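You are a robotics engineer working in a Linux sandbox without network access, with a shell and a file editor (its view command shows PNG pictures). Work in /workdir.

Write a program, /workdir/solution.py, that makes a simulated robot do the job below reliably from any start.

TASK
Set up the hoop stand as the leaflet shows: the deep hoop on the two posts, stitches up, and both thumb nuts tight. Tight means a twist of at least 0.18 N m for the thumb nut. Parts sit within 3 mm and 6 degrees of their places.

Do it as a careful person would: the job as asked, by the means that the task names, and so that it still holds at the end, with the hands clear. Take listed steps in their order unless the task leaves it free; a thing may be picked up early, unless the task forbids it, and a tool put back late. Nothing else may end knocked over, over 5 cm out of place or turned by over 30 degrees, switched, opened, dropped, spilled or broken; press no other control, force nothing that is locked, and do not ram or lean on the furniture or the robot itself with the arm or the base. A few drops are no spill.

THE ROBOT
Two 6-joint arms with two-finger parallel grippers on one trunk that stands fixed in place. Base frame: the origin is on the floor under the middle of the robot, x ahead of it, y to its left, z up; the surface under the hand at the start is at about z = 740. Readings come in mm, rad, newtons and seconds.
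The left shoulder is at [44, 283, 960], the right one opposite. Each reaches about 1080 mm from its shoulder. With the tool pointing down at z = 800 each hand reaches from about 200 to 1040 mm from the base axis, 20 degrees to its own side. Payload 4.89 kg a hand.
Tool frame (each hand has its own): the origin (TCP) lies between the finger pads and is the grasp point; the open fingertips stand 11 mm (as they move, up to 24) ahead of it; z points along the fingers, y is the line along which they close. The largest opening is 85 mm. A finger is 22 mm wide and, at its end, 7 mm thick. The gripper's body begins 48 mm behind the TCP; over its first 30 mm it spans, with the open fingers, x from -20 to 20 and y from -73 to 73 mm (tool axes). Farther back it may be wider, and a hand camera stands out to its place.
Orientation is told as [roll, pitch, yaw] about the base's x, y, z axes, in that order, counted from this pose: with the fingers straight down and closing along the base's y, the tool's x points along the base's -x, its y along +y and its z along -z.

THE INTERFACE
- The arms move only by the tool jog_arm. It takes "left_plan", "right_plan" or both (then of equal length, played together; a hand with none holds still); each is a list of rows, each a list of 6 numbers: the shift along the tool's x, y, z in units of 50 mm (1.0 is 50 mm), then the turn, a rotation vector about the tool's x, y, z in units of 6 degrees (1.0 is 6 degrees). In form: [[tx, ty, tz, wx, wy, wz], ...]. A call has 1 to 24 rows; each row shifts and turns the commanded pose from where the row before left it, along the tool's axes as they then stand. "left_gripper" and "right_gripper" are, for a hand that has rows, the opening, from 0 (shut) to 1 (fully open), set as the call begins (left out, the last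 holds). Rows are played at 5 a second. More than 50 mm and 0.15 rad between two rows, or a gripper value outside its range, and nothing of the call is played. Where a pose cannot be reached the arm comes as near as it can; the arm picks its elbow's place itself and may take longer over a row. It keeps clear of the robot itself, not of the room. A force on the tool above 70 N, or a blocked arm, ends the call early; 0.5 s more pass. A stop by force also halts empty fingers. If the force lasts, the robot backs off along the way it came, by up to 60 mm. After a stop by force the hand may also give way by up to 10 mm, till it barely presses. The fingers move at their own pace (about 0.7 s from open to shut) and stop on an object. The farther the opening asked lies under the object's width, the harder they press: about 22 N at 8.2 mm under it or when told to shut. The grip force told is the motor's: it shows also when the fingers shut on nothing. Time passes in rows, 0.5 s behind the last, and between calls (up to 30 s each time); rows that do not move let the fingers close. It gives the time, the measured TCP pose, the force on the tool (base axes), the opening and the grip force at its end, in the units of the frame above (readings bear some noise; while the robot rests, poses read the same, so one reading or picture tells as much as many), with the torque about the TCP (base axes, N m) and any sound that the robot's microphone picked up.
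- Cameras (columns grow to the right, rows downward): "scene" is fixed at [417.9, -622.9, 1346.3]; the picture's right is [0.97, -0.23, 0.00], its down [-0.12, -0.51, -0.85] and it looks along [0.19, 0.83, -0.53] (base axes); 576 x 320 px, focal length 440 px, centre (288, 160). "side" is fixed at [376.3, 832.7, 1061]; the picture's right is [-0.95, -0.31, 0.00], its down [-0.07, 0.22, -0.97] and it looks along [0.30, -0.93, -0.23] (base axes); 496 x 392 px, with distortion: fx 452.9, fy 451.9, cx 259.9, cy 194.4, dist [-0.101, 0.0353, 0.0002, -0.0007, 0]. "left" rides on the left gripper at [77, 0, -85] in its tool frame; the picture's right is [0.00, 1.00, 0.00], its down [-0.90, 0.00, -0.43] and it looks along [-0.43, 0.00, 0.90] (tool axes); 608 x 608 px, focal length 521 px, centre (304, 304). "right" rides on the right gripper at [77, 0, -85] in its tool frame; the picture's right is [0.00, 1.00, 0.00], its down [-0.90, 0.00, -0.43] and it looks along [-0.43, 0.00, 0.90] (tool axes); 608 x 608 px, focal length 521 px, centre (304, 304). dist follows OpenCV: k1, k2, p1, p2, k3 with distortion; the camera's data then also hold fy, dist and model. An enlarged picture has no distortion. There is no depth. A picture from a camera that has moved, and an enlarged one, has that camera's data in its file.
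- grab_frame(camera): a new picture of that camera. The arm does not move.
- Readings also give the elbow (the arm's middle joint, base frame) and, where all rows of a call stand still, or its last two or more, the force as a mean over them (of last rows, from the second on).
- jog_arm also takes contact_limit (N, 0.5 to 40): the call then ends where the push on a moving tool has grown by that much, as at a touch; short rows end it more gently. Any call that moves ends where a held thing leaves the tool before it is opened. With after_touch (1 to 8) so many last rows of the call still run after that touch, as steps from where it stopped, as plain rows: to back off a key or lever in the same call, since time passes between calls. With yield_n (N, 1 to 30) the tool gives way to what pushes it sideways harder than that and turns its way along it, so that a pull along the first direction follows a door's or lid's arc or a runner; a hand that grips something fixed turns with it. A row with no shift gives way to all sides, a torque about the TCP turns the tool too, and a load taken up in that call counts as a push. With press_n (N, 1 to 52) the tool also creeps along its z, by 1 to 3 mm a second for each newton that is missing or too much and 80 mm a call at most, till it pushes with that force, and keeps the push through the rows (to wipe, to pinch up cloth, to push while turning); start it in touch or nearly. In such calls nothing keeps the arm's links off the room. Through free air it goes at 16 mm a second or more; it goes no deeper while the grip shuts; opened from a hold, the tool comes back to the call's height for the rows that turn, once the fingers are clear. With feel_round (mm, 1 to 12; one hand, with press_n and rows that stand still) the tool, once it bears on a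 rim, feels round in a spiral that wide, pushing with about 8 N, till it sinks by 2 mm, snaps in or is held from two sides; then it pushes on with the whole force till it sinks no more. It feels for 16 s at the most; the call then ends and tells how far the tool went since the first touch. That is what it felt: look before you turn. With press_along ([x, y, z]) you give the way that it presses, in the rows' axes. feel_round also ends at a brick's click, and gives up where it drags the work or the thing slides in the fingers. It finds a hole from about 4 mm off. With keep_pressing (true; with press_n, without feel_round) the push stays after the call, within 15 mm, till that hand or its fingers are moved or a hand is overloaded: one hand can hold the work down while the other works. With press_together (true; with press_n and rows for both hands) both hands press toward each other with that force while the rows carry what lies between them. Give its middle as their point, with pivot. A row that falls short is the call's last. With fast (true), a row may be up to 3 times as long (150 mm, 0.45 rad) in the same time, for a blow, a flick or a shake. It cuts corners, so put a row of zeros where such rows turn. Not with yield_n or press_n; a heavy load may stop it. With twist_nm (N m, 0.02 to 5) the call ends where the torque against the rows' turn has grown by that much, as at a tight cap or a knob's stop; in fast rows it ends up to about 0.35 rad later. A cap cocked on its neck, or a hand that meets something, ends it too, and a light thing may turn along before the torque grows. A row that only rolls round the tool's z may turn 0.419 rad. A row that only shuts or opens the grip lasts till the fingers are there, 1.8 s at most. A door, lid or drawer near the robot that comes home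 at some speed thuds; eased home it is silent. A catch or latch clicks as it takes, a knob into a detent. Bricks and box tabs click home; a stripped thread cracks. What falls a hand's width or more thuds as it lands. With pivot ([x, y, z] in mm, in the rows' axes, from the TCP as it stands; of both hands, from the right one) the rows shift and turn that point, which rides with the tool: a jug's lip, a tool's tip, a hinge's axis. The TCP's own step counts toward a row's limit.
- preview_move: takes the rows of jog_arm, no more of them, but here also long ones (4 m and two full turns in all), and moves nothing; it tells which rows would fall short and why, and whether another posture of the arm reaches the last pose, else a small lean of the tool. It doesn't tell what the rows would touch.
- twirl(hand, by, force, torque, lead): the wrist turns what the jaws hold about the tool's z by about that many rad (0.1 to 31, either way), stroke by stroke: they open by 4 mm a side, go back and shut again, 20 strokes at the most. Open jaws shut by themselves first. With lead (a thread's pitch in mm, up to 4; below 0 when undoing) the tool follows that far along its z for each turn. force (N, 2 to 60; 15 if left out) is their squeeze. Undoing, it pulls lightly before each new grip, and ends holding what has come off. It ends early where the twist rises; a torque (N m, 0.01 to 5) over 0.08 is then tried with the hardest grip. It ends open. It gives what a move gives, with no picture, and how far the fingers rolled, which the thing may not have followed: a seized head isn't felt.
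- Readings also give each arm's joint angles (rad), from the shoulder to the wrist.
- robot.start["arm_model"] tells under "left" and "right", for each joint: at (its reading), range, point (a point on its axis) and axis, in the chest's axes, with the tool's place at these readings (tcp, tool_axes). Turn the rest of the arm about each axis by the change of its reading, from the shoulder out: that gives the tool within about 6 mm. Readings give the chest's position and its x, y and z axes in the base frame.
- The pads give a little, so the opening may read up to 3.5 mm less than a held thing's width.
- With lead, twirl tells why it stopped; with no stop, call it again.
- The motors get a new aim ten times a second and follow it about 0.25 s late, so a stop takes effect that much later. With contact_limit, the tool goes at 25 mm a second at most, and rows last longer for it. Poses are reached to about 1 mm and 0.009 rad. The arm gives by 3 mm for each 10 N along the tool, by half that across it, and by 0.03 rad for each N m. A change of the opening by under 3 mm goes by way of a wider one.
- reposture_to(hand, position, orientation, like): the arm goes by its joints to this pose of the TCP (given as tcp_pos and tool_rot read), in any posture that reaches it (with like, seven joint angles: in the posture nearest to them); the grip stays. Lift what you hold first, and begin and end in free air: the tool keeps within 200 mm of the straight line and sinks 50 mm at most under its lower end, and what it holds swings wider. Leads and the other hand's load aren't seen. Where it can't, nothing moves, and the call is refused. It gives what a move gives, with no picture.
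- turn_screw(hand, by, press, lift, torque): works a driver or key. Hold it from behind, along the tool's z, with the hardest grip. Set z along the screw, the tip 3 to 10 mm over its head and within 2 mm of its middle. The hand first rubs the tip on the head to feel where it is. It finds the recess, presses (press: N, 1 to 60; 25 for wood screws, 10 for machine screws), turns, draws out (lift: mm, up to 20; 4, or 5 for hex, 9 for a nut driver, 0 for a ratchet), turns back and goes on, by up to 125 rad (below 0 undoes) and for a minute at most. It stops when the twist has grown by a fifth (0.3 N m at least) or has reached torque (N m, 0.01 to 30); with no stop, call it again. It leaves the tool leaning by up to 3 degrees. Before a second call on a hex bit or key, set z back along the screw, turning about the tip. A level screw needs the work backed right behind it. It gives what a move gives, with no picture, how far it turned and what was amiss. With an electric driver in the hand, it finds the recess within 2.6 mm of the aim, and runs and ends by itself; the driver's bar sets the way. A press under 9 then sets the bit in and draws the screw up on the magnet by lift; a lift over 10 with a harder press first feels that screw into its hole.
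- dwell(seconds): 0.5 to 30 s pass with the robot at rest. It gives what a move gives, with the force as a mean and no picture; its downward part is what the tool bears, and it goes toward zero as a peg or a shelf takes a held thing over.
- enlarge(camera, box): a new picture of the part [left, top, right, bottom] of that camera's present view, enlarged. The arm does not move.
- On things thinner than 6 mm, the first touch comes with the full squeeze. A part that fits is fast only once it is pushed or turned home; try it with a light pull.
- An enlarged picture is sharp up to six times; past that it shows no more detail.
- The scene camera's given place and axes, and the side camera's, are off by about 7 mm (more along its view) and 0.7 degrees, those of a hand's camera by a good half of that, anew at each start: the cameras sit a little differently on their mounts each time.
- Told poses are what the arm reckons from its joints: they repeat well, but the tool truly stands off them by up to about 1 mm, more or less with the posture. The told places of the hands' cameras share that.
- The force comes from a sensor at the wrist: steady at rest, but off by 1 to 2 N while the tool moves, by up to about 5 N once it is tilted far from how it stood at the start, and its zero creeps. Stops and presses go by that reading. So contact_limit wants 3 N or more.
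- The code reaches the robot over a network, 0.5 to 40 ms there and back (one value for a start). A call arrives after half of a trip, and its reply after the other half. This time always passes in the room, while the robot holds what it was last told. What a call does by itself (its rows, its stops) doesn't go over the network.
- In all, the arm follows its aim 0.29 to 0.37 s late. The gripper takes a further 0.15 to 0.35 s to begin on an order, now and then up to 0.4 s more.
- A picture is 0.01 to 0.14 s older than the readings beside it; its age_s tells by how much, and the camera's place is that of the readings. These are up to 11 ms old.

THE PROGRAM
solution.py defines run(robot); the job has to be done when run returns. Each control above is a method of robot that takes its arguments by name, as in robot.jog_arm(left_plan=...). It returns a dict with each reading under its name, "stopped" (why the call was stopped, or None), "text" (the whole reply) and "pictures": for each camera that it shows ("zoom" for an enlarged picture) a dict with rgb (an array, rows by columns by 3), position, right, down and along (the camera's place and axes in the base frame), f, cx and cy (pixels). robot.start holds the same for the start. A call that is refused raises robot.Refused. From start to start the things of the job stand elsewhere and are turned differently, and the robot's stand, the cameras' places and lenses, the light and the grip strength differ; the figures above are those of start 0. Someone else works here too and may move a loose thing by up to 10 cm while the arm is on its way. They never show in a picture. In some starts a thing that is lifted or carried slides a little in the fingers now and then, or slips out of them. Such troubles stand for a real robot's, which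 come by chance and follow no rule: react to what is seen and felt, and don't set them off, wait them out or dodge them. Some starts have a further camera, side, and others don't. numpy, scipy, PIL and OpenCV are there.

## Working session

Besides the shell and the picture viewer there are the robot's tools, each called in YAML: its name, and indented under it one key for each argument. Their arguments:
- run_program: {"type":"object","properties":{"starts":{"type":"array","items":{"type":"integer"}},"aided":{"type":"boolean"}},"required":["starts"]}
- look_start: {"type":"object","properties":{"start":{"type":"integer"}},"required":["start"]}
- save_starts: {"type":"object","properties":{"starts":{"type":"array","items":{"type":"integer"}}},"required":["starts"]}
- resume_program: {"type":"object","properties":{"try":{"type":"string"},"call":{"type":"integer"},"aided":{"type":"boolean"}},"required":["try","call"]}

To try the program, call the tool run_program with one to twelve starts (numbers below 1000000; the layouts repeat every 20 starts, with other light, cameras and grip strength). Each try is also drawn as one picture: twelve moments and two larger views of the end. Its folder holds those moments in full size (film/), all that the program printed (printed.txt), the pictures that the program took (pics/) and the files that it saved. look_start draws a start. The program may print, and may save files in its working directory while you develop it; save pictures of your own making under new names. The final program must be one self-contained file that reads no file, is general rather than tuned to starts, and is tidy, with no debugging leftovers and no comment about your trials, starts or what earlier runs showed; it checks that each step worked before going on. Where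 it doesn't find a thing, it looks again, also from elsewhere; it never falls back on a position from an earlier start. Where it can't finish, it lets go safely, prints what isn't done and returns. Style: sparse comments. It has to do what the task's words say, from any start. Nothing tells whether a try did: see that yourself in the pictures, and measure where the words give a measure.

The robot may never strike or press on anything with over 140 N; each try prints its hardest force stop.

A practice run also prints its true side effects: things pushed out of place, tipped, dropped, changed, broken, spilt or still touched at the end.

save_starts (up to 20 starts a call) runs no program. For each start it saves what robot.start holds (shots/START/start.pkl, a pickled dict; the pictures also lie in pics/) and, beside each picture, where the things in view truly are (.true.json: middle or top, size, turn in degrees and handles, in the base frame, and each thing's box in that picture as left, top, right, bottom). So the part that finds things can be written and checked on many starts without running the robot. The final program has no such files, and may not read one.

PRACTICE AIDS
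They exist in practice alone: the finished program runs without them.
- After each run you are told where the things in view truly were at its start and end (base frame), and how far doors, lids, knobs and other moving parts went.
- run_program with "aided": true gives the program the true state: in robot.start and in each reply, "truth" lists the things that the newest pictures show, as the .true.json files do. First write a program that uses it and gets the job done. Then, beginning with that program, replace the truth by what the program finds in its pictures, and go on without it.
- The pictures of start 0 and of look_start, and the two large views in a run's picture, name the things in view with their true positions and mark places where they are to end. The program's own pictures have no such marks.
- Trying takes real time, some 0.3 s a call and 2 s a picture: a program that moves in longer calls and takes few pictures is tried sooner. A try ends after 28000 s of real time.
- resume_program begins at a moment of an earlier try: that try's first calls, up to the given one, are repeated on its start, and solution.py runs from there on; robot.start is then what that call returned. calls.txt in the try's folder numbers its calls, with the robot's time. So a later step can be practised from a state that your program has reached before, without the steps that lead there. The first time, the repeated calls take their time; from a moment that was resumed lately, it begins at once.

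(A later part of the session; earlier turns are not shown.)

```bash
cd /workdir; ls; ls dev; wc -l dev/src/*; ls runs 2>/dev/null | tail -20
```

```text
dev
pics
runs
shots
solution.py
start0
build.sh
cal0.py
cal1.py
cal_s0.npy
dbg.py
dbg2.py
e1.py
ed.py
explib.py
fits.py
lay.py
lg
m0.png
m1.png
m2.png
m3.png
meas.py
mont.py
mot.py
mounts.pkl
show.sh
sift_cal.py
sol.py
src
src_v1
t1.py
t10.py
t11.py
t12.py
t13.py
t14.py
t15.py
t16.py
t2.py
t3.py
t4.py
t5.py
t6.py
t7.py
t8.py
t9.py
v.png
v1.png
v2.png
viz.py
x_collect.py
x_drop.py
x_flip.py
x_quick.py
x_strip.py
  333 dev/src/1_shapes.py
  248 dev/src/2_vision.py
  177 dev/src/3_search.py
  184 dev/src/4_hands.py
  250 dev/src/5_job.py
  139 dev/src/6_work.py
  309 dev/src/7_run.py
 1640 total
022_start106
022_start108
022_start110
022_start113
022_start114
023_start102
023_start104
023_start107
023_start109
023_start111
023_start112
023_start115
023_start116
024_start100
024_start102
024_start107
024_start114
024_start117
024_start118
024_start119
```

```bash
cd /workdir; cat dev/lg; cat dev/src/6_work.py
```

```text
#!/bin/sh
grep -v -e '^  #' -e '^  view' -e '^< track' -e '^< watch' -e '^> survey' -e '^> fill' -e '^< holds' -e 'lower_onto  ' -e '^< lower' -e '^< calib' -e '^> identify' -e '^< fit' -e '^< route' -e 'made to drop' -e '^> shift' -e '^> set_down' -e '^> drag' -e '^> try' /workdir/runs/$1/log.txt | sed -e 's/^< read .* filled/< read/' -e 's/\.0\([],]\)/\1/g' -e 's/, /,/g' -e 's/ r\[-\?0,-\?0,[^]]*\]//g' -e 's/ z\[-\?0,-\?0,-1\]//g' -e 's/; the commanded pose.*//' | sed -e 's/ *([0-9]* s)//' -e 's/thumb nut/nut/' -e 's/\([0-9][0-9]\)\.[0-9]*/\1/g' -e 's/the .* hand was stopped in row .* hand): //' | cut -c1-${2:-200}


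# ---------------------------------------------------------------- planning

Plan = collections.namedtuple('Plan', 'cost hand turn grasp', defaults=(np.inf, None, None, None))


def turns_over(part, goal):
    return part.shape is HOOP and part.pose[2, 2] < 0 < goal[2, 2]


class Planner:
    def __init__(self, scene, hands):
        self.scene, self.hands = scene, hands
        self.misses = []

    def effort(self, hand, opening, pose, obstacles):
        """What speaks against gripping at that pose among those points; infinite where it cannot be done."""
        if lean(pose) > 1.0 or not hand.reaches(pose, backed_off(pose)):
            return np.inf
        wrist = hand.wrist(pose)
        if Part(gripper(min(opening, 26)), pose).hull()[:, 2].min() < BENCH + 0.5 or wrist[:, 2].min() < BENCH + 110:
            return np.inf
        # The clutter's shape is known only roughly, so just the gripper's body has to keep out of it.
        local, rough = apply(inverse(pose), obstacles), apply(inverse(pose), self.scene.clutter)
        near = np.vstack([local[local[:, 2] < 40], rough[rough[:, 2] < -40]])
        gap = gripper(opening, 150).distance(near[norm(near[:, :2]) < 115]).min(initial=12)
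        if gap < 2 or norm(np.vstack([obstacles, self.scene.clutter]) - wrist[:, None]).min() < 75:
            return np.inf
        missed = sum(norm((miss - pose)[:3, 3]) < 15 and norm(turn_between(miss, pose)) < 0.6 for miss in self.misses)
        return (20 * lean(pose) + 0.3 * hand.roll(pose) ** 2 + hand.posture(pose)[1] / 200
                + 0.04 * (12 - gap) ** 2 + 6 * missed)

    def best_turn(self, hand, kind, goal, grasp, obstacles):
        """The cost of the easiest of the equal ways to put a part at the goal, and that way's turn."""
        costs = []
        for turn in kind.turns:
            pose = goal @ turn @ grasp
            if kind is NUTS and goal[2, 3] > BENCH + POST_BODY and hand.roll(pose) < -0.9:
                costs.append(np.inf)  # The wrist needs room to start the thread.
            else:
                outlook = norm((apply(pose, hand.CAMERA) - self.scene.base.place)[:2])
                costs.append(self.effort(hand, kind.opening, pose, obstacles) + outlook / 80)
        return min(costs), kind.turns[np.argmin(costs)]

    def carry(self, kind, part, goal, grasps, obstacles):
        """The easiest way to take the part to the goal."""
        best, others = Plan(), self.scene.parts(part)
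        for hand, grasp in itertools.product(self.hands, grasps):
            putting = None
            for turn in kind.turns:
                pose = part.pose @ turn @ grasp
                cost = self.effort(hand, kind.opening, pose, obstacles)
                if cost < best.cost:
                    putting = putting or self.best_turn(hand, kind, goal, grasp, obstacles)[0]
                    if putting == np.inf:
                        break
                    eye = apply(backed_off(pose), hand.CAMERA)
                    hidden = np.any([other.hides(eye, apply(part.pose, kind.core)) for other in others], 0).mean()
                    tips = apply(pose, grid([-10, 10], [-30, 30], [20]))
                    cost += putting + 6 * hidden + 3 * ramp(on_map(self.scene.room, tips), 8, 0).mean()
                    cost += norm(tips.mean(0) - part.middle) / 20
                    best = min(best, Plan(cost, hand, turn, grasp), key=lambda plan: plan.cost)
        return best

    def fit(self, slot, part, *ignored):
        kind = slot.kind
        obstacles = self.scene.obstacles(slot, part, *ignored, finished=kind is NUTS)
        return self.carry(kind, part, self.scene.fitted(slot).pose, kind.grasps, obstacles)

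    def lay(self, kind, part, goal, grasps, obstacles):
        """Like carry, but a hoop that has to be turned over is first stood on one tab."""
        if turns_over(part, goal):
            goal, grasps = propped(goal), [UNDERHAND]
        return self.carry(kind, part, goal, grasps, obstacles)

    def detour(self, slot, part):
        """A way to lay the part down so that it is nearer to being fit for its slot: the plan and the goal."""
        kind, obstacles = slot.kind, self.scene.obstacles(part)
        grasps = kind.grasps + kind.spare
        usable = [grasp for grasp in grasps
                  if any(self.effort(hand, kind.opening, part.pose @ turn @ grasp, obstacles) < np.inf
                         for hand in self.hands for turn in kind.turns)]
        for goal in self.scene.bare_rests(kind, part.middle):
            plan = self.lay(kind, part, goal, usable, obstacles)
            if not plan.hand:
                continue
            laid = Part(kind.whole, goal)
            if kind is POSTS or laid.tilt < 1:
                onward = [self.fit(slot, laid, part)]
            else:
                onward = (self.lay(kind, laid, flat(*laid.middle[:2], BENCH) @ rest, grasps, obstacles)
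                          for rest in kind.rests if rest[2, 2] > goal[2, 2] + 0.5)
            if any(step.hand for step in onward):
                return plan, goal
        return Plan(), None

    def drag(self, kind, part):
        """A way to slide a wedged part into the open under shut fingertips: the hand, its pose and the shift."""
        scene, hull = self.scene, part.hull()
        walls = scene.parts(part, *scene.loose[NUTS])

        def gap(offset):
            return min(wall.distance(hull + offset).min() for wall in walls)

        def room(offset):
            return np.minimum(on_map(scene.room, hull + offset), 40).mean()

        offsets = [offset for offset in np.kron([[30], [60], [90]], spokes(36)) if room(offset) > 3
                   and all(gap(share * offset) > min(gap(0), 0) - 2 for share in (0.25, 0.5, 0.75, 1))]
        top = np.r_[part.middle[:2], hull[norm((hull - part.middle)[:, :2]) < 6, 2].max()]
        poses = [shifted(spin @ pinch(EZ * 4, pitch, 0, 16 * pitch), top) for spin in spins(12) for pitch in (0, 0.6)]
        obstacles = scene.obstacles(part)
        options = [(self.effort(hand, 0, pose, obstacles), hand, pose) for hand in self.hands for pose in poses]
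        cost, hand, pose = min(options, key=lambda option: option[0])
        if cost == np.inf or not offsets:
            raise Setback(f'there is no way to get at the {kind.name}')
        return hand, pose, max(offsets, key=lambda offset: room(offset) - norm(offset) / 10)

    def route(self, hand, end):
        """The poses by way of which the load gets to the end: clear of everything, and away from the bench's edge."""
        obstacles = np.vstack([self.scene.obstacles(), self.scene.clutter])

        def free(pose):
            local = apply(inverse(pose), obstacles[norm(obstacles - pose[:3, 3]) < 210])
            gaps = [body.distance(local).min(initial=99) for body in (hand.hold, gripper(28))]
            return min(*gaps, apply(pose, hand.hold.hull())[:, 2].min() - BENCH) > 12

        ways = []
        for back, aside, climb, above in itertools.product((40, 65, 90, 130), (0 * EZ, *60 * spokes(6)),
                                                           (0, 30, 60, 100, 150), (0, 30, 60, 110)):
            first = hand.aim @ pose_of(-EZ * back)
            poses = [first, shifted(first, aside + EZ * climb), shifted(end, EZ * above)]
            outward = sum(self.scene.brink(apply(pose, hand.hold.middle)) for pose in poses)
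            ways.append((1.1 * back + climb + above + norm(aside) / 2 + 2 * outward, poses))
        for _, poses in sorted(ways, key=lambda way: way[0]):
            if all(free(pose) for a, b in zip(poses, poses[1:]) for pose in hand.line(a, b, 14.0, False)):
                return [*poses, end]
        return [backed_off(hand.aim, self.scene.top() + 110), shifted(end, EZ * 110), end]
```

```bash
cd /workdir; cat dev/src/7_run.py
```

```text
# ---------------------------------------------------------------- the job

# Each stance is the place looked at (from the middle of the work), and the tool's yaw and pitch.
NEAR = ((0, 110, 0, 0.35), (20, 0, -1.5, 0.15), (60, -40, 0, 0.5), (0, 60, 0, -0.1))
WIDE = ((150, 120, -1.0, 0.4), (140, 280, 0, 0.3), (-100, 280, 0, 0.4), (0, 330, -1.5, 0.3))


class Job:
    def __init__(self, robot):
        self.rig, self.scene = Rig(robot), Scene()
        self.hands = [Hand(self.rig, side) for side in ('left', 'right')]
        self.planner = Planner(self.scene, self.hands)
        self.random = np.random.default_rng(0)
        self.setbacks = 0

    def use(self, hand):
        for other in self.hands:
            if other is not hand:
                other.park()
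        self.hands.sort(key=lambda other: other is not hand)

    def overlook(self, stances=NEAR):
        """Pictures of the bench from both hands; after setbacks, from ever other places."""
        views, roam = [], min(max(self.setbacks - 1, 0) / 2, 1)
        for hand in list(self.hands):
            self.use(hand)
            for stance in stances:
                x, y, yaw, pitch = stance + roam * self.random.uniform(-1, 1, 4) * (80, 100, 0.6, 0.2)
                views.append(hand.peer(self.scene.middle + (x, hand.sign * y, 0), 485, hand.sign * yaw, pitch))
        return views

    def get_bearings(self):
        """Finds the middle of the work, and calibrates each hand's camera on the hoop or the base."""
        views = self.overlook()
        found = {look: sightings(look, views)[:1] for look in (HOOP_LOOK, BASE_LOOK, POST_LOOK)}
        targets = [(look, part) for look in (HOOP_LOOK, BASE_LOOK) for part in found[look]]
        if not targets:
            raise Setback('neither the hoop nor the base was found')
        points = np.vstack([part.hull() for parts in found.values() for part in parts])
        self.scene.middle[:2] = (points.min(0) + points.max(0))[:2] / 2
        for hand in [hand for hand in self.hands if not hand.mount.any()]:
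            targets.sort(key=lambda target: norm(target[1].place - hand.shoulder))
            self.calibrate(hand, *targets[self.setbacks // 2 % len(targets)])

    def calibrate(self, hand, look, target):
        self.use(hand)
        fits = [(view, fit) for view in hand.circle_round(target.middle, 260) for fit in sightings(look, [view])[:1]]
        if len(fits) < 4:
            raise Setback(f'the {look.shape.name} is not where it was')
        hand.mount = calibrate(*zip(*fits), look.rests[0][2, 3])

    def survey(self):
        scene = self.scene
        if not all(hand.mount.any() for hand in self.hands):
            self.get_bearings()
        scene.read(self.overlook())
        if not scene.leaflet:
            scene.note_surroundings()
        if scene.missing():
            self.look_for_fallen()
        if scene.missing():
            scene.views += self.overlook(WIDE)
            self.look_for_fallen()
        scene.map_room()
        self.rig.headroom = max(CLEAR, scene.top() + 37)

    def look_for_fallen(self):
        scene = self.scene
        for cloud in scene.strays()[:2]:
            if scene.missing():
                hand = min(self.hands, key=lambda hand: norm(hand.shoulder - cloud.mean(0)))
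                self.use(hand)
                self.rig.headroom = max(self.rig.headroom, cloud[:, 2].max() + 20)
                views = hand.circle_round(cloud.mean(0), 270 + np.ptp(cloud, axis=0).max() / 2)
                known = len(scene.parts())
                for kind in scene.missing():
                    if len(cloud) > kind.bulk:
                        scene.identify(kind, cloud, views, self.random)
                if len(scene.parts()) == known:
                    scene.visited.append(cloud.mean(0))

    def take(self, kind, part, plan):
        hand, others, seen = plan.hand, self.scene.parts(part), part.at(part.pose @ plan.turn)
        pose = seen.pose @ plan.grasp
        self.use(hand)
        hand.travel(pose @ pose_of(-EZ * 85), kind.opening)
        for short in (40, 0):
            view = hand.look()
            seen = on_bench(seen, [view], 5, others, 0.05)
            if credence(seen, [view], others) < PLAUSIBLE:
                self.planner.misses.append(pose)
                raise Setback(f'the {kind.name} is not where it was')
            pose = seen.pose @ plan.grasp
            hand.move(backed_off(pose, hand.aim[2, 3]), stride=20.0)
            if hand.feel(pose @ pose_of(-EZ * short)) and norm((hand.aim - pose)[:3, 3]) > 2.5:
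                self.planner.misses.append(pose)
                raise Setback(f'the fingers met something on the way to the {kind.name}')
        hand.grip(0)
        if not -4 < hand.width - kind.width < 2:
            hand.grip(kind.opening)
            self.planner.misses.append(pose)
            raise Setback(f'the fingers missed the {kind.name}')
        self.scene.loose[kind].remove(part)
        hand.hold, hand.source = Part(kind.whole, inverse(plan.grasp)), seen.pose

    def easiest_turn(self, hand, kind, goal):
        cost, turn = self.planner.best_turn(hand, kind, goal, inverse(hand.hold.pose), self.scene.obstacles())
        if cost == np.inf:
            raise Setback(f'the {hand.side} hand cannot get the {kind.name} to its place')
        return turn

    def bring(self, hand, goal):
        width = hand.width
        for pose in self.planner.route(hand, goal @ inverse(hand.hold.pose)):
            if not np.allclose(pose, hand.aim):
                hand.move(pose, stride=24.0)
            if hand.width < width - 5:
                raise Setback(f'the {hand.hold.shape.name} has slipped')

    def hover(self, hand, goal):
        self.bring(hand, shifted(goal, EZ * HOVER))
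        hand.watch_load(hand.look(), self.scene.parts())

    def set_down(self, hand, goal):
        """Lowers the load gently to the goal and lets go."""
        hand.feel(shifted(goal, -EZ) @ inverse(hand.hold.pose), 2.0)
        hand.release()

    def turn_over(self, hand, goal):
        """Stands the hoop on its far tab and lays it down from there, letting it pivot in the fingers."""
        grasp, hinge = inverse(hand.hold.pose), np.array([-SPAN, 0, TAB / 2])
        hand.feel(shifted(propped(goal), -EZ * 2) @ grasp, 2.0)
        if hand.follow([propped(goal, STEEP * (1 - share)) @ turned(grasp, EY * 2 * share, hinge)
                        for share in np.linspace(0, 0.95, 48)]):
            raise Setback('the hoop could not be laid down')
        hand.feel(shifted(hand.aim, -EZ * 14), 2.0)
        hand.release()

    def drag(self, kind, part):
        hand, pose, offset = self.planner.drag(kind, part)
        self.use(hand)
        hand.travel(pose, 0)
        if hand.feel(pose @ pose_of(-EZ * 8)) or hand.feel(shifted(pose, -EZ * 16), 1.0):
            hand.follow(hand.line(hand.aim, shifted(hand.aim, offset), 4.0), press_n=5.0)
        hand.rise(self.rig.headroom)

    def shift(self, slot, part):
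        kind = slot.kind
        self.scene.map_room(part)
        plan, goal = self.planner.detour(slot, part)
        if not plan.hand:
            self.drag(kind, part)
            raise Setback(f'the {kind.name} had to be slid clear')
        self.take(kind, part, plan)
        if turns_over(part, goal):
            self.hover(plan.hand, propped(goal))
            self.turn_over(plan.hand, goal)
        else:
            goal = goal @ self.easiest_turn(plan.hand, kind, goal)
            self.hover(plan.hand, goal)
            self.set_down(plan.hand, goal)
        self.scene.loose[kind].append(Part(kind.whole, goal))
        self.scene.map_room()

    def fetch(self, slot):
        """Takes a part for the slot, first laying it down elsewhere if need be; returns the hand."""
        kind, parts = slot.kind, self.scene.loose[slot.kind]
        if not parts:
            raise Setback(f'a {kind.name} was not found')
        for _ in range(4):
            plan, part = min(((self.planner.fit(slot, part), part) for part in parts),
                             key=lambda option: (option[0].cost, self.scene.base.distance(option[1].hull()).min()))
            if plan.hand:
                self.take(kind, part, plan)
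                return plan.hand
            self.shift(slot, part)
        raise Setback(f'no hand can take the {kind.name} to its place')

    def lower_onto(self, hand, slot):
        """Brings the load over its slot, lines it up by sight and lowers it until it rests."""
        kind, scene = slot.kind, self.scene
        turn = self.easiest_turn(hand, kind, scene.fitted(slot).pose)
        self.bring(hand, shifted(scene.fitted(slot).pose @ turn, EZ * (kind.lead + HOVER)))
        slot.tried, slot.tight = True, False
        rest, heights = kind.lead if kind is NUTS else 0.0, kind.whole.hull[:, 2]
        for x, y in ((0, 0), (1, 0), (-1, 0), (0, 1), (0, -1)):
            for gap in (HOVER, 4):
                view = hand.look()
                hand.watch_load(view, scene.parts())
                goal = scene.seat(slot, view, [hand.load]) @ turn
                pose = goal @ inverse(hand.hold.pose) @ flat(0.9 * x, 0.9 * y, 0, -0.005 * y)
                lift = EZ * (kind.lead + gap)
                hand.settle(shifted(pose, lift), apply(goal, EZ * heights.min()) + lift)
            hand.feel(shifted(hand.aim, EZ * (rest - 1.5) - lift), 0.6 if kind is NUTS else 1.5)
            with contextlib.suppress(Setback):  # Little is to be seen of a post that has gone in.
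                hand.watch_load(hand.look(), scene.parts())
            if apply(inverse(goal), hand.load.hull())[:, 2].max() < heights.max() + rest + kind.lead / 2:
                return goal
            hand.move(shifted(hand.aim, EZ * (kind.lead + 10)), stride=6.0)
        raise Setback(f'the {kind.name} would not go on')

    def start_thread(self, hand, goal):
        """Turns the nut onto the thread before the fingers first let go of it."""
        angles = np.linspace(0, min(2.7 + hand.roll(hand.aim), 2.4), 19)[1:]
        if hand.follow([shifted(turned(hand.aim, -EZ * angle, goal[:3, 3]), -EZ * 0.5 * angle) for angle in angles]):
            print('The thumb nut did not turn on freely.')

    def fill(self, slot):
        hand = self.fetch(slot)
        goal = self.lower_onto(hand, slot)
        if slot.kind is NUTS:
            self.start_thread(hand, goal)
        hand.release()
        hand.rise(CLEAR + 15)
        slot.filled = self.scene.holds(slot, [hand.look()])
        if not slot.filled:
            raise Setback(f'the {slot.kind.name} did not stay in its place')

    def tighten(self, slot):
        """Runs the nut down until the wrist feels it tight and the camera sees it on its seat."""
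        scene = self.scene
        place = scene.fitted(slot).pose @ NUTS.grasps[0]
        able = [hand for hand in self.hands if hand.posture(backed_off(place))[1] < 805]
        if not able:
            raise Setback('the stand is out of reach')
        hand = min(able, key=lambda hand: norm((hand.aim - place)[:3, 3]))
        self.use(hand)
        heading = hand.heading(place[:3, 3])
        yaw = heading + wrap(scene.base.yaw + 0.3 - heading, np.pi)

        def inspect():
            hand.travel(tool_pose(place[:3, 3] + EZ * 35, yaw), NUTS.opening)
            return scene.measure_nut(slot, hand.look())

        seat, proud = inspect()
        for twist in TWISTS:
            felt = self.run_down(hand, tool_pose(apply(seat, NUTS.grasps[0][:3, 3] + EZ * 2), yaw), proud, twist)
            seat, proud = inspect()
            slot.tight = felt and proud < 2.5
            if slot.tight:
                return
        raise Setback('the thumb nut does not get tight')

    def run_down(self, hand, pose, proud, twist):
        """Twirls a nut that stands so far above its seat; tells whether the wrist felt that twist twice."""
        nut, felt = apply(pose, EZ * 20), 0
        hand.settle(shifted(pose, EZ * 20), nut)
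        if hand.feel(shifted(hand.aim, -EZ * 20), 2.0):
            raise Setback('the fingers met something on the way to the thumb nut')
        for _ in range(max(int(proud / PITCH), 0) + 3):
            stopped = self.rig.act('twirl', hand=hand.side, by=7.8, force=15, torque=twist, lead=PITCH)
            hand.aim = hand.pose
            hand.settle(pose, nut)
            felt += 'rose to the torque' in (stopped or '')
            if felt == 2:
                return True
        return False

    def work(self):
        """Does what the last survey shows to be left, in the leaflet's order."""
        scene = self.scene
        for slot in scene.slots:
            if slot.kind is HOOPS and not slot.filled:
                # Nuts that the hoop would overhang are moved out first.
                for nut in list(scene.loose[NUTS]):
                    if not slot.tried and not any(self.planner.fit(later, nut).hand for later in scene.slots[3:]):
                        self.shift(scene.slots[3], nut)
            if not slot.filled:
                self.fill(slot)
            if not slot.done:
                self.tighten(slot)

    def empty_hands(self):
        """Lays what is still held back where it came from."""
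        for hand in self.hands:
            if hand.hold and hand.width > 4:
                with contextlib.suppress(Setback):
                    self.bring(hand, shifted(hand.source, EZ * 60))
                with contextlib.suppress(Setback):
                    hand.feel(shifted(hand.aim, EZ * (BENCH - hand.load.hull()[:, 2].min() - 1)), 2.0)
            if hand.hold or hand.reading('gripper_force') > 3:
                hand.release()

    def run(self):
        slots, most = self.scene.slots, 0
        while most < len(slots) and self.setbacks < PATIENCE:
            try:
                self.empty_hands()
                self.survey()
                self.work()
            except Setback as setback:
                print(f'Setback: {setback}.')
            progress = sum(slot.done for slot in slots)
            self.setbacks, most = 1 if progress > most else self.setbacks + 1, max(most, progress)
        with contextlib.suppress(Setback):
            self.empty_hands()
            for hand in self.hands:
                hand.park()
        for slot in slots:
            if not slot.done:
                print(f'Not done: a {slot.kind.name} is not {"tight" if slot.filled else "in its place"}.')
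        if all(slot.done for slot in slots):
            print('The hoop stand is set up.')


def run(robot):
    Job(robot).run()
```

```bash
cd /workdir; cat dev/src/5_job.py
```

```text
# ---------------------------------------------------------------- the parts

@dataclasses.dataclass(eq=False)
class Kind:
    """How a kind of part is found and handled.

    Grasps are the tool poses, in the part's frame, in which it is fitted; spare ones serve to shift it.
    Symmetry counts its equal turns about z. It first meets its counterpart when it is lead above where
    it ends up. Core points look like wood or brass from any side, and much the same in each of the
    guises; bulk is the least size of its cloud of points. Rests are its poses on the bench.
    """

    look: Look
    whole: Shape
    width: float
    opening: float
    symmetry: int
    lead: float
    bulk: int
    grasps: list
    spare: list
    core: np.ndarray
    guises: list
    rests: list

    def __post_init__(self):
        self.name, self.shape, self.turns = self.whole.name, self.look.shape, spins(self.symmetry)


def spins(count, period=2 * np.pi):
    return [flat(0, 0, 0, period * k / count) for k in range(count)]


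def propped(pose, angle=STEEP):
    """The hoop's pose, raised by that angle about the end of one tab."""
    return pose @ turned(np.eye(4), EY * angle, EX * 101)


def pinch(point, pitch, beyond, aside=0.0):
    """The grasp at that pitch whose fingertips reach so far beyond the point."""
    return tool_pose(point, 0, pitch) @ pose_of((aside, 0, beyond - fingertip(24)))


POSTS = Kind(POST_LOOK, LOOSE_POST, width=24.0, opening=46.0, symmetry=4, lead=TENON, bulk=120,
             grasps=[pinch(EZ * POST_BODY, 0, 33)] + [pinch(EZ * z, -0.8, 3) for z in (45, 70, 22)],
             spare=[pinch(EZ * z, pitch, beyond) for z in (36, 68, 12)
                    for pitch, beyond in ((-np.pi / 2, 9), (np.pi / 2, 9), (0.8, 3))],
             core=np.vstack([grid([-10, 10], [-10, 10], np.arange(2, 84, 13.5)), grid([-8, 8], [-8, 8], [-19, -9])]),
             guises=[end @ spin for end in (np.eye(4), upended(32)) for spin in spins(4, np.pi / 2)],
             rests=[spin @ pose_of((-36, 0, 12), EY * np.pi / 2) for spin in spins(6)])
TAB_GRASPS = [pinch((x, 0, 7.5), pitch, beyond) for x, pitch, beyond in ((-83, 0, 5), (-87, -0.5, 0), (-87, 0.5, 0))]
UNDERHAND = pinch((-80, 0, 7.5), -2.34, 0)
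HOOPS = Kind(HOOP_LOOK, HOOP, width=24.0, opening=46.0, symmetry=2, lead=STUD_TIP - POST_BODY, bulk=200,
             grasps=TAB_GRASPS, spare=[upended(7) @ grasp for grasp in TAB_GRASPS],
             core=np.vstack([spokes(32) * 64 + EZ * CLOTH, grid([-98, -76, 76, 98], [-9, 0, 9], [TAB])]),
             guises=[np.eye(4), upended(8), upended(15), upended(15) @ upended(8)],
             rests=spins(12) + [spin @ upended(8) for spin in spins(6, np.pi)])
NUTS = Kind(NUT_LOOK, NUT, width=27.5, opening=40.0, symmetry=24, lead=7.0, bulk=20,
            grasps=[pinch(EZ * 9, 0, 4.3)],
            spare=[pinch(EZ * 9, np.pi, 3)]
            + [pinch(EZ * z, side * pitch, beyond, side * aside) for side in (-1, 1) for z, pitch, beyond, aside
               in ((9, 0.25, 4.3, 3), (9, 0.5, 4.3, 5), (9, 0.9, 3.5, 5), (9, np.pi / 2, 8, 0), (6.5, 2.2, 3, -5))],
            core=np.vstack([spokes(14) * 12.5 + EZ * z for z in (5, 13)]),
            guises=[turned(end, turn, EZ * 9) for end in (np.eye(4), upended(9)) for turn in (0 * EZ, *0.4 * spokes(4))],
            rests=[np.eye(4), upended(7)] + [spin @ pose_of((-9, 0, NUT_RADIUS), EY * np.pi / 2) for spin in spins(6)])


class Slot:
    """A part's place on the stand."""

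    def __init__(self, kind, end, height):
        self.kind, self.end, self.pose = kind, end, flat(end * SPAN, 0, height)
        self.tried = self.filled = self.tight = False

    @property
    def done(self):
        return self.filled and (self.tight or self.kind is not NUTS)


class Scene:
    """What is known of the parts: the loose ones by kind, the fitted ones by their slots on the base."""

    def __init__(self):
        self.middle = np.array([630.0, 60.0, BENCH])
        self.base = self.leaflet = self.front = self.backdrop = self.clutter = self.room = None
        self.fixtures, self.views, self.visited = [], [], []
        self.loose = {HOOPS: [], POSTS: [], NUTS: []}
        self.slots = [Slot(POSTS, -1, 0), Slot(POSTS, 1, 0), Slot(HOOPS, 0, POST_BODY),
                      Slot(NUTS, -1, POST_BODY + TAB), Slot(NUTS, 1, POST_BODY + TAB)]
        self.hoop_slot = self.slots[2]

    def fitted(self, slot):
        return Part(slot.kind.shape, self.base.pose @ slot.pose)

    def lost(self, kind):
        return sum(slot.kind is kind and not slot.filled for slot in self.slots) - len(self.loose[kind])

    def missing(self):
        return [kind for kind in self.loose if self.lost(kind)]

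    def parts(self, *but, finished=False):
        """All parts but those named (parts or slots); if finished, with the stand as it will be."""
        fitted = [self.fitted(slot) for slot in self.slots if (slot.filled or finished) and slot not in but]
        return [part for part in (self.base, *self.fixtures, *sum(self.loose.values(), fitted)) if part not in but]

    def obstacles(self, *but, finished=False):
        return np.vstack([part.hull() for part in (self.leaflet, *self.parts(*but, finished=finished))])

    def top(self):
        return max(part.hull()[:, 2].max() for part in self.parts())

    def brink(self, points):
        """How far the points lie within the strip along the bench's edge."""
        return np.maximum(self.front + 80 - points[..., 0], 0)

    def read(self, views):
        """Finds anew, in pictures of the whole bench, the parts that are fitted or stand upright on it."""
        fitted = [self.fitted(slot) for slot in self.slots if slot.filled]
        hints = [self.base] if self.base else []
        if self.hoop_slot.filled:
            hints += [Part(BASE, shifted(hoop.pose, -EZ * POST_BODY)) for hoop in search(MOUNTED_HOOP_LOOK, views)]
        base = next(iter(search(BASE_LOOK, views, fitted, hints) or hints[::-1]), None)
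        if not base:
            raise Setback('the base was not found')
        if self.base and abs(wrap(base.yaw - self.base.yaw)) > np.pi / 2:
            base = base.at(base.pose @ flat(0, 0, 0, np.pi))
        self.base, self.views, self.loose = base, views, {kind: [] for kind in self.loose}
        for slot in self.slots:
            slot.filled = slot.filled or slot.tried and self.holds(slot, views, 2)
        for kind in self.loose:
            for part in search(kind.look, views, self.parts()) if self.lost(kind) else ():
                self.admit(kind, part)

    def note_surroundings(self):
        """Notes what else is on the bench, while all parts are still loose."""
        if self.missing():
            raise Setback('not all parts were found')
        a, b = (post.place for post in self.loose[POSTS])
        self.fixtures = [Part(RACK, flat(*(a + b)[:2] / 2, BENCH, bearing(b - a)))]
        # The bench's edge runs a little before the rack, and the leaflet leans back from a line behind the parts.
        self.front = a[0] - 40
        foot = max(a[0] + 300, *(part.hull()[:, 0].max() + 12 for part in self.parts()))
        self.leaflet = Part(LEAFLET, pose_of((foot, 0, BENCH), 0.6 * EY))
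        share = np.maximum(bare_share(self.views, self.parts()), footprint(self.parts(), 20))
        self.backdrop = ndimage.binary_erosion(ndimage.binary_closing(share > 0.8, iterations=2), iterations=2)
        self.backdrop &= AREA[..., 0] < foot + 30
        taken = ndimage.binary_opening(share < 0.3, iterations=3) & (AREA[..., 0] > self.front) & (AREA[..., 0] < foot)
        self.clutter = np.vstack([AREA[::5, ::5][taken[::5, ::5]] + EZ * (BENCH + z) for z in (20, 40, 60)])

    def map_room(self, *lifted):
        """Charts how far the bench is bare around each cell, once those parts are lifted."""
        bare = (bare_share(self.views, self.parts()) > 0.4) | footprint(lifted, 20) & self.backdrop
        bare &= ~footprint(self.parts(*lifted), 1) & (AREA[..., 0] < self.leaflet.place[0])
        self.room = ndimage.distance_transform_edt(bare) * CELL

    def admit(self, kind, part):
        """Takes note of a part that was seen, unless it cannot be one of those that are lost."""
        for slot in self.slots:
            if slot.kind is kind and part.tilt < 0.06 and norm(part.place - self.fitted(slot).point(z=3)) < 7:
                slot.tried = slot.filled = True
                return
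        if self.lost(kind) and not any(part.overlaps(other) for other in self.parts(*self.fixtures)):
            self.loose[kind].append(part)

    def strays(self):
        """Clouds of points where wood or brass has turned up since the work began, the likeliest first."""
        axes = ticks(280, 5), ticks(440, 5), np.arange(4, 210, 6)
        points, size = grid(*axes) + self.middle, [len(axis) for axis in axes]
        in_front = apply(inverse(self.leaflet.pose), points)[:, 0] < np.where(points[:, 2] < BENCH + 25, 25, -15)
        surety = np.zeros(len(points))
        surety[in_front] = loose_matter(self.views, self.parts(), self.backdrop, points[in_front])
        labels, count = ndimage.label(ndimage.binary_dilation(surety.reshape(size) > 0, iterations=2))
        clouds, bulk = [], min(kind.bulk for kind in self.missing())
        for label in range(1, count + 1):
            within = (labels.ravel() == label) & (surety > 0)
            if within.sum() > bulk:
                visits = sum(norm(points[within].mean(0) - place) < 35 for place in self.visited)
                clouds.append((np.sort(surety[within])[-3 * bulk:].sum() / (1 + visits), points[within]))
        return [cloud for _, cloud in sorted(clouds, key=lambda pair: -pair[0])]

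    def identify(self, kind, cloud, views, random):
        """Tries whether the cloud is a fallen part of that kind, given close pictures of it."""
        others, fits = self.parts(), []
        for _ in range(3):
            pose = tumble(kind.core, cloud, views + self.views, others, random)
            for guise in kind.guises:
                part = slide(Part(kind.whole, pose @ guise), views, grid(*[ticks(3, 1)] * 3), others=others)
                part = refine(part, views, (3, 3, 3, 0.3, 0.3, 0.3), others)
                fits += [(0.0, part), (0.02, refine(levelled(part), views, (3, 3, 3, 0, 0, 0.3), others))]
        score, part = max(((bonus + evidence(part, views, others).mean(), part) for bonus, part in fits),
                          key=lambda fit: fit[0])
        if score > CREDIBLE + 0.06 and len(witnesses(part, views, others, PLAUSIBLE)) >= 2:
            gap = part.hull()[:, 2].min() - BENCH
            self.admit(kind, part.at(shifted(part.pose, -EZ * gap)) if abs(gap) < 1.8 else part)

    def holds(self, slot, views, count=1):
        """Whether so many pictures show the slot's part in place; a nut may be anywhere along its thread."""
        part, others = self.fitted(slot), self.parts(slot)
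        parts = [part.at(shifted(part.pose, EZ * z)) for z in ((0, 3.5, 7) if slot.kind is NUTS else (0,))]
        scores = [max(credence(on_bench(part, [view], 2, others), [view], others) for part in parts) for view in views]
        return sorted(scores)[-count] > CREDIBLE

    def track(self, view, others=()):
        """Measures the stand's place anew by the hoop, if that is on, or by the base, as far as they are in view."""
        slot, outlines = self.hoop_slot, []
        anchors = [(self.fitted(slot), slot.pose, slot)] if slot.filled else []
        for anchor, offset, itself in anchors + [(self.base, np.eye(4), self.base)]:
            rest = [*self.parts(itself), *others]
            unmoved = refine(anchor, [view], (2, 2, 0.5, 0, 0, 0.005), rest)
            anchor = likelier(unmoved, on_bench(anchor, [view], 5, rest), view, rest)
            outlines.append(support(anchor, view, rest)[0])
            if outlines[-1] > PLAUSIBLE:
                self.base = self.base.at(anchor.pose @ inverse(offset))
                return
        if np.isfinite(outlines).any():
            raise Setback('the stand is not where it was')

    def seat(self, slot, view, others=()):
        """The pose that the slot's part is to have, going by this picture."""
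        self.track(view, others)
        pose = self.fitted(slot).pose
        if slot.kind is NUTS:
            below = self.slots[slot.end > 0]
            post = self.fitted(below)
            seen = refine(post, [view], (0.5, 0.5, 0, 0, 0, 0.03), [*self.parts(below), *others])
            pose = shifted(pose, seen.place - post.place)
        return pose

    def measure_nut(self, slot, view):
        """The nut's seat, and how far above it the nut stands."""
        seated, others = Part(NUT, self.seat(slot, view)), self.parts(slot)
        nut = slide(seated, [view], grid(ticks(0.6, 0.3), ticks(0.6, 0.3), np.arange(-1, 9, 0.4)), others=others)
        nut = refine(nut, [view], (0.2, 0.2, 2, 0, 0, 0), others)
        if credence(nut, [view], others) < PLAUSIBLE:
            slot.filled = False
            raise Setback('the thumb nut is not on its stud')
        sight, offset = unit(view.eye - nut.place), nut.place - seated.place
        return seated.pose, offset[2] - sight[2] * (offset[:2] @ sight[:2]) / (sight[:2] @ sight[:2])

    def bare_rests(self, kind, near):
        """Poses in which a part of that kind can be laid down, the handiest first."""
        spots, options = grid(ticks(200, 20), ticks(300, 20), [0]) + self.middle, []
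        for rest in kind.rests:
            room = on_map(self.room, spots[:, None] + apply(rest, kind.core)).min(1)
            costs = np.where(room > 8, norm(spots - near) + 2 * self.brink(spots) - 4 * np.minimum(room, 55), np.inf)
            options += [(costs[k] - 1000 * rest[2, 2], shifted(rest, spots[k]))
                        for k in np.argsort(costs)[:20] if costs[k] < np.inf]
        return [pose for _, pose in sorted(options, key=lambda option: option[0])]
```

```bash
cd /workdir; cat dev/src/4_hands.py; sed -n 1,140p dev/src/1_shapes.py
```

```text
# ---------------------------------------------------------------- the hands

class Rig:
    """The robot, its newest readings, and the height at which an empty hand passes over all parts."""

    def __init__(self, robot):
        self.robot, self.readings = robot, robot.start
        self.headroom = CLEAR

    def ask(self, control, **arguments):
        try:
            return getattr(self.robot, control)(**arguments)
        except self.robot.Refused as refusal:
            raise Setback(f'{control} was refused: {refusal}') from None

    def act(self, control, **arguments):
        self.readings = self.ask(control, **arguments)
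        return self.readings['stopped']


class Hand:
    CAMERA = np.array([76.7, 0, -84.8])
    GAZE = np.array([-0.43, 0, 0.903])

    def __init__(self, rig, side):
        self.rig, self.side = rig, side
        self.sign = 1 if side == 'left' else -1
        self.shoulder = np.add(rig.readings['chest position'], rig.readings['arm_model'][side]['point'][0])
        self.aim = self.pose
        self.mount = np.zeros(6)
        self.hold = self.source = None

    def reading(self, name):
        return np.array(self.rig.readings[f'{self.side}_{name}'], float)

    @property
    def pose(self):
        return tool_pose(self.reading('tcp_pos'), *self.reading('tool_rot')[::-1])

    @property
    def width(self):
        return float(self.reading('gripper_width'))

    @property
    def load(self):
        """The held part in the base frame; hold is the same in the tool's."""
        return self.hold and self.hold.at(self.pose @ self.hold.pose)

    def wrist(self, pose):
        """Where the three wrist joints are, from the tool back to the forearm."""
        last = pose[:3, 3] - 242 * pose[:3, 2]
        offset = last - self.shoulder
        ahead = flat(0, 0, 0, bearing(offset) + self.sign * np.arcsin(134 / max(norm(offset[:2]), 135)))[:3, 0]
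        across = np.cross(EZ, ahead)
        middle = last - 100 * unit(np.cross(pose[:3, 2], across))
        return np.array([last, middle, middle + self.sign * 134 * across])

    def posture(self, pose):
        """The bearing of the arm's plane, and how far its two long links stretch (817 at most)."""
        offset = self.wrist(pose)[2] - self.shoulder
        return bearing(offset), norm(offset)

    def heading(self, place):
        return self.posture(tool_pose(place, 0))[0]

    def roll(self, pose):
        """How far the wrist is turned from the middle of its range."""
        return wrap(bearing(-pose[:3, 0]) - self.posture(pose)[0])

    def reaches(self, *poses):
        return all(250 < self.posture(pose)[1] < 805 and abs(self.roll(pose)) < 2.8 for pose in poses)

    def drawn_in(self, pose):
        """The pose, moved toward the shoulder if the arm does not stretch that far."""
        while self.posture(pose)[1] > 809:
            pose = shifted(pose, unit((self.shoulder - pose[:3, 3]) * (1, 1, 0)))
        return pose

    def coordinates(self, pose):
        """Place, yaw, pitch and roll, with the yaw counted so that the wrist never passes its stop."""
        roll, pitch, yaw = Rotation.from_matrix(pose[:3, :3] * (-1, 1, -1)).as_euler('xyz')
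        azimuth = self.posture(pose)[0]
        return np.r_[pose[:3, 3], azimuth + wrap(yaw - azimuth), pitch, roll]

    def follow(self, poses, opening=None, **options):
        """Plays the poses as rows; returns why the arm stopped short, or None."""
        if any(lean(pose) > 1.2 or self.wrist(pose)[:, 2].min() < BENCH + 95 for pose in poses):
            raise Setback(f'the {self.side} arm would come too near the bench')
        if opening is not None:
            options[f'{self.side}_gripper'] = opening / OPEN
        for first in range(0, len(poses), 24):
            path = [self.aim, *poses[first:first + 24]]
            steps = [inverse(a) @ b for a, b in zip(path, path[1:])]
            rows = [np.r_[step[:3, 3] / 50, turn_between(np.eye(4), step) / np.radians(6)].tolist() for step in steps]
            stopped = self.rig.act('jog_arm', **{f'{self.side}_plan': rows}, **options)
            self.aim = self.pose if stopped or 'press_n' in options else path[-1]
            if stopped:
                return stopped
        return None

    def line(self, start, end, stride, eased=True):
        start, end = self.coordinates(start), self.coordinates(end)
        length = max(norm((end - start)[:3]), 340 * np.abs((end - start)[3:]).sum())
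        shares = np.linspace(0, 1, int(length * (np.pi / 2 if eased else 1) / stride) + 2)[1:]
        shares = (1 - np.cos(np.pi * shares)) / 2 if eased else shares
        return [self.drawn_in(tool_pose(c[:3], *c[3:])) for c in start + np.outer(shares, end - start)]

    def move(self, goal, opening=None, stride=48.0):
        stopped = self.follow(self.line(self.aim, goal, stride), opening)
        if stopped:
            raise Setback(f'the {self.side} hand was {stopped}')
        if norm(self.pose[:3, 3] - self.aim[:3, 3]) > 2.5 or norm(turn_between(self.pose, self.aim)) > 0.02:
            self.aim = self.pose
            self.follow(self.line(self.aim, goal, stride))

    def feel(self, goal, stride=5.0):
        """Moves slowly toward the goal; tells whether something was touched on the way."""
        return bool(self.follow(self.line(self.aim, goal, stride, False), contact_limit=4.0))

    def settle(self, goal, point):
        """Goes to the goal, making up for the joints' play as it shows at the given point."""
        self.move(goal, stride=20.0)
        local = apply(inverse(goal), point)
        for _ in range(4):
            error = point - apply(self.pose, local)
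            if norm(error[:2]) < 0.25:
                break
            self.follow([shifted(self.aim, 0.8 * error * (1, 1, 0))])

    def rise(self, height):
        if self.aim[2, 3] < height - 1:
            self.move(backed_off(self.aim, height), stride=20.0)

    def travel(self, goal, opening=OPEN):
        """Goes to the goal, or to as near above it as lets the empty hand pass over all parts."""
        self.rise(self.rig.headroom)
        self.move(backed_off(goal, self.rig.headroom), opening)

    def grip(self, opening):
        self.follow([self.aim] * 3, opening)

    def release(self):
        self.hold = None
        self.grip(max(self.width, 26) + 14)

    def park(self):
        home = tool_pose((430, self.sign * 480, 1050), 0)
        if norm(self.aim[:3, 3] - home[:3, 3]) > 20:
            self.travel(home)

    def look(self):
        picture = self.rig.ask('grab_frame', camera=self.side)['pictures'][self.side]
        return View(picture, self.mount, Part(gripper(self.width), self.pose))

    def watch_load(self, view, others):
        """Measures how the load sits in the fingers, in which it may have slid or pivoted."""
        tool, load = self.pose, self.load
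        pads = tool @ pose_of(EZ * 15)
        offsets = grid(ticks(9, 0.6), [0], ticks(12, 0.6)) @ tool[:3, :3].T
        turns = np.outer(ticks(0.25, 1.2 / norm(load.hull() - pads[:3, 3]).max()), tool[:3, 1])
        slid = slide(load, [view], offsets, turns, others, pads[:3, 3])
        slid = refine(slid, [view], (2, 0.2, 2, 0.002, 0.03, 0.001), others, pads)
        kept = refine(load, [view], (0.5, 0.3, 0.5, 0.002, 0.005, 0.001), others, pads)
        load = likelier(kept, slid, view, others)
        if credence(load, [view], others) < PLAUSIBLE:
            raise Setback(f'the {load.shape.name} does not sit in the fingers as it should')
        self.hold = load.at(inverse(tool) @ load.pose)

    def peer(self, point, distance, yaw, pitch, aside=0.0):
        """Looks at the point from that far, leaning toward the shoulder if the arm needs it."""
        for pitch in np.arange(pitch, pitch - 0.9, -0.03):
            pose = tool_pose(point, yaw, pitch) @ pose_of(aside * EY - self.CAMERA - distance * self.GAZE)
            if self.posture(pose)[1] < 805:
                break
        self.travel(pose)
        return self.look()

    def circle_round(self, point, distance):
        """Pictures of the point from five sides."""
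        stances = ((80, -0.8, 0.1, 60), (0, -0.8, 0, -30), (0, 0, -0.2, 0), (0, 0.8, 0, 30), (80, 0.8, 0.1, -60))
        return [self.peer(point, distance + farther, self.heading(point) + yaw, pitch, aside)
                for farther, yaw, pitch, aside in stances]
"""Assembles the hoop stand: posts into the base, hoop onto the studs, thumb nuts tight.

Lengths are in mm, angles in rad; poses are 4x4 matrices in the base frame.
"""
import collections
import contextlib
import dataclasses
import functools
import itertools

import cv2
import numpy as np
from scipy import ndimage
from scipy.optimize import least_squares
from scipy.spatial.transform import Rotation

BENCH = 740.0
BASE_HEIGHT = 30.0
SPAN = 88.0
TENON, POST_BODY, STUD_TIP = 20.0, 85.0, 107.0
TAB, CLOTH = 14.0, 16.0
NUT_HEIGHT, NUT_RADIUS, PITCH = 14.0, 13.5, 1.25
OPEN = 85.0
CLEAR = 920.0
HOVER = 26.0
STEEP = 1.36
CREDIBLE, PLAUSIBLE = 0.58, 0.42
TWISTS = (0.28, 0.25, 0.22)
PATIENCE = 15
EX, EY, EZ = np.eye(3)


class Setback(Exception):
    """A step did not work out; it may be tried again after a fresh look."""


# ---------------------------------------------------------------- poses

def pose_of(place=(0, 0, 0), turn=(0, 0, 0)):
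    pose = np.eye(4)
    pose[:3, :3] = Rotation.from_rotvec(np.array(turn, float)).as_matrix()
    pose[:3, 3] = place
    return pose


def flat(x, y, z, yaw=0.0):
    return pose_of((x, y, z), EZ * yaw)


def tool_pose(place, yaw, pitch=0.0, roll=0.0):
    pose = pose_of(place)
    pose[:3, :3] = Rotation.from_euler('xyz', [roll, pitch, yaw]).as_matrix() @ np.diag([-1.0, 1.0, -1.0])
    return pose


def apply(pose, points):
    return np.asarray(points, float) @ pose[:3, :3].T + pose[:3, 3]


def inverse(pose):
    return np.linalg.inv(pose)


def shifted(pose, offset):
    return pose_of(offset) @ pose


def backed_off(pose, height=CLEAR):
    """The tool pose drawn back along its axis to that height, if it is lower."""
    return pose @ pose_of(EZ * max(height - pose[2, 3], 0) / pose[2, 2])


def lean(pose):
    return np.arccos(np.clip(-pose[2, 2], -1, 1))


def turned(pose, turn, centre):
    return pose_of(centre, turn) @ pose_of(-np.asarray(centre)) @ pose


def upended(z):
    return pose_of(EZ * 2 * z, EX * np.pi)


def turn_between(a, b):
    return Rotation.from_matrix(b[:3, :3] @ a[:3, :3].T).as_rotvec()


def bearing(vector):
    return np.arctan2(vector[1], vector[0])


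def wrap(angle, period=2 * np.pi):
    return (angle + period / 2) % period - period / 2


def norm(vectors):
    return np.linalg.norm(vectors, axis=-1)


def unit(vectors):
    return vectors / np.maximum(norm(vectors), 1e-9)[..., None]


def spokes(count):
    angles = np.arange(count) * 2 * np.pi / count
    return np.c_[np.cos(angles), np.sin(angles), np.zeros(count)]


def spread(half, spacing):
    """Evenly spaced samples within [-half, half], clear of the ends."""
    count = max(2, int(round(2 * half / spacing)))
    return (np.arange(count) + 0.5) * 2 * half / count - half


def grid(*axes):
    return np.stack(np.meshgrid(*axes, indexing='ij'), -1).reshape(-1, len(axes)).astype(float)


# ---------------------------------------------------------------- shapes

class Box:
    def __init__(self, centre, half, colour=None, bevel=0.0, spacing=2.5):
        self.centre, self.half = np.array(centre, float), np.array(half, float)
        self.colour, self.bevel, self.spacing = colour, bevel, spacing

    def excess(self, local):
        return np.abs(local) - self.half

    def distance(self, points):
        excess = self.excess(points - self.centre)
        return norm(np.maximum(excess, 0)) + np.minimum(excess.max(-1), 0)

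    def span(self, origin, rays, grow):
        half = self.half + grow
        ends = (np.array([-half, half])[:, None] - origin) / np.where(np.abs(rays) < 1e-9, 1e-9, rays)
        return ends.min(0).max(-1), ends.max(0).min(-1)

    def hides(self, eye, points, grow):
        enter, leave = self.span(eye - self.centre, points - eye, grow - 0.5 * self.bevel)
```

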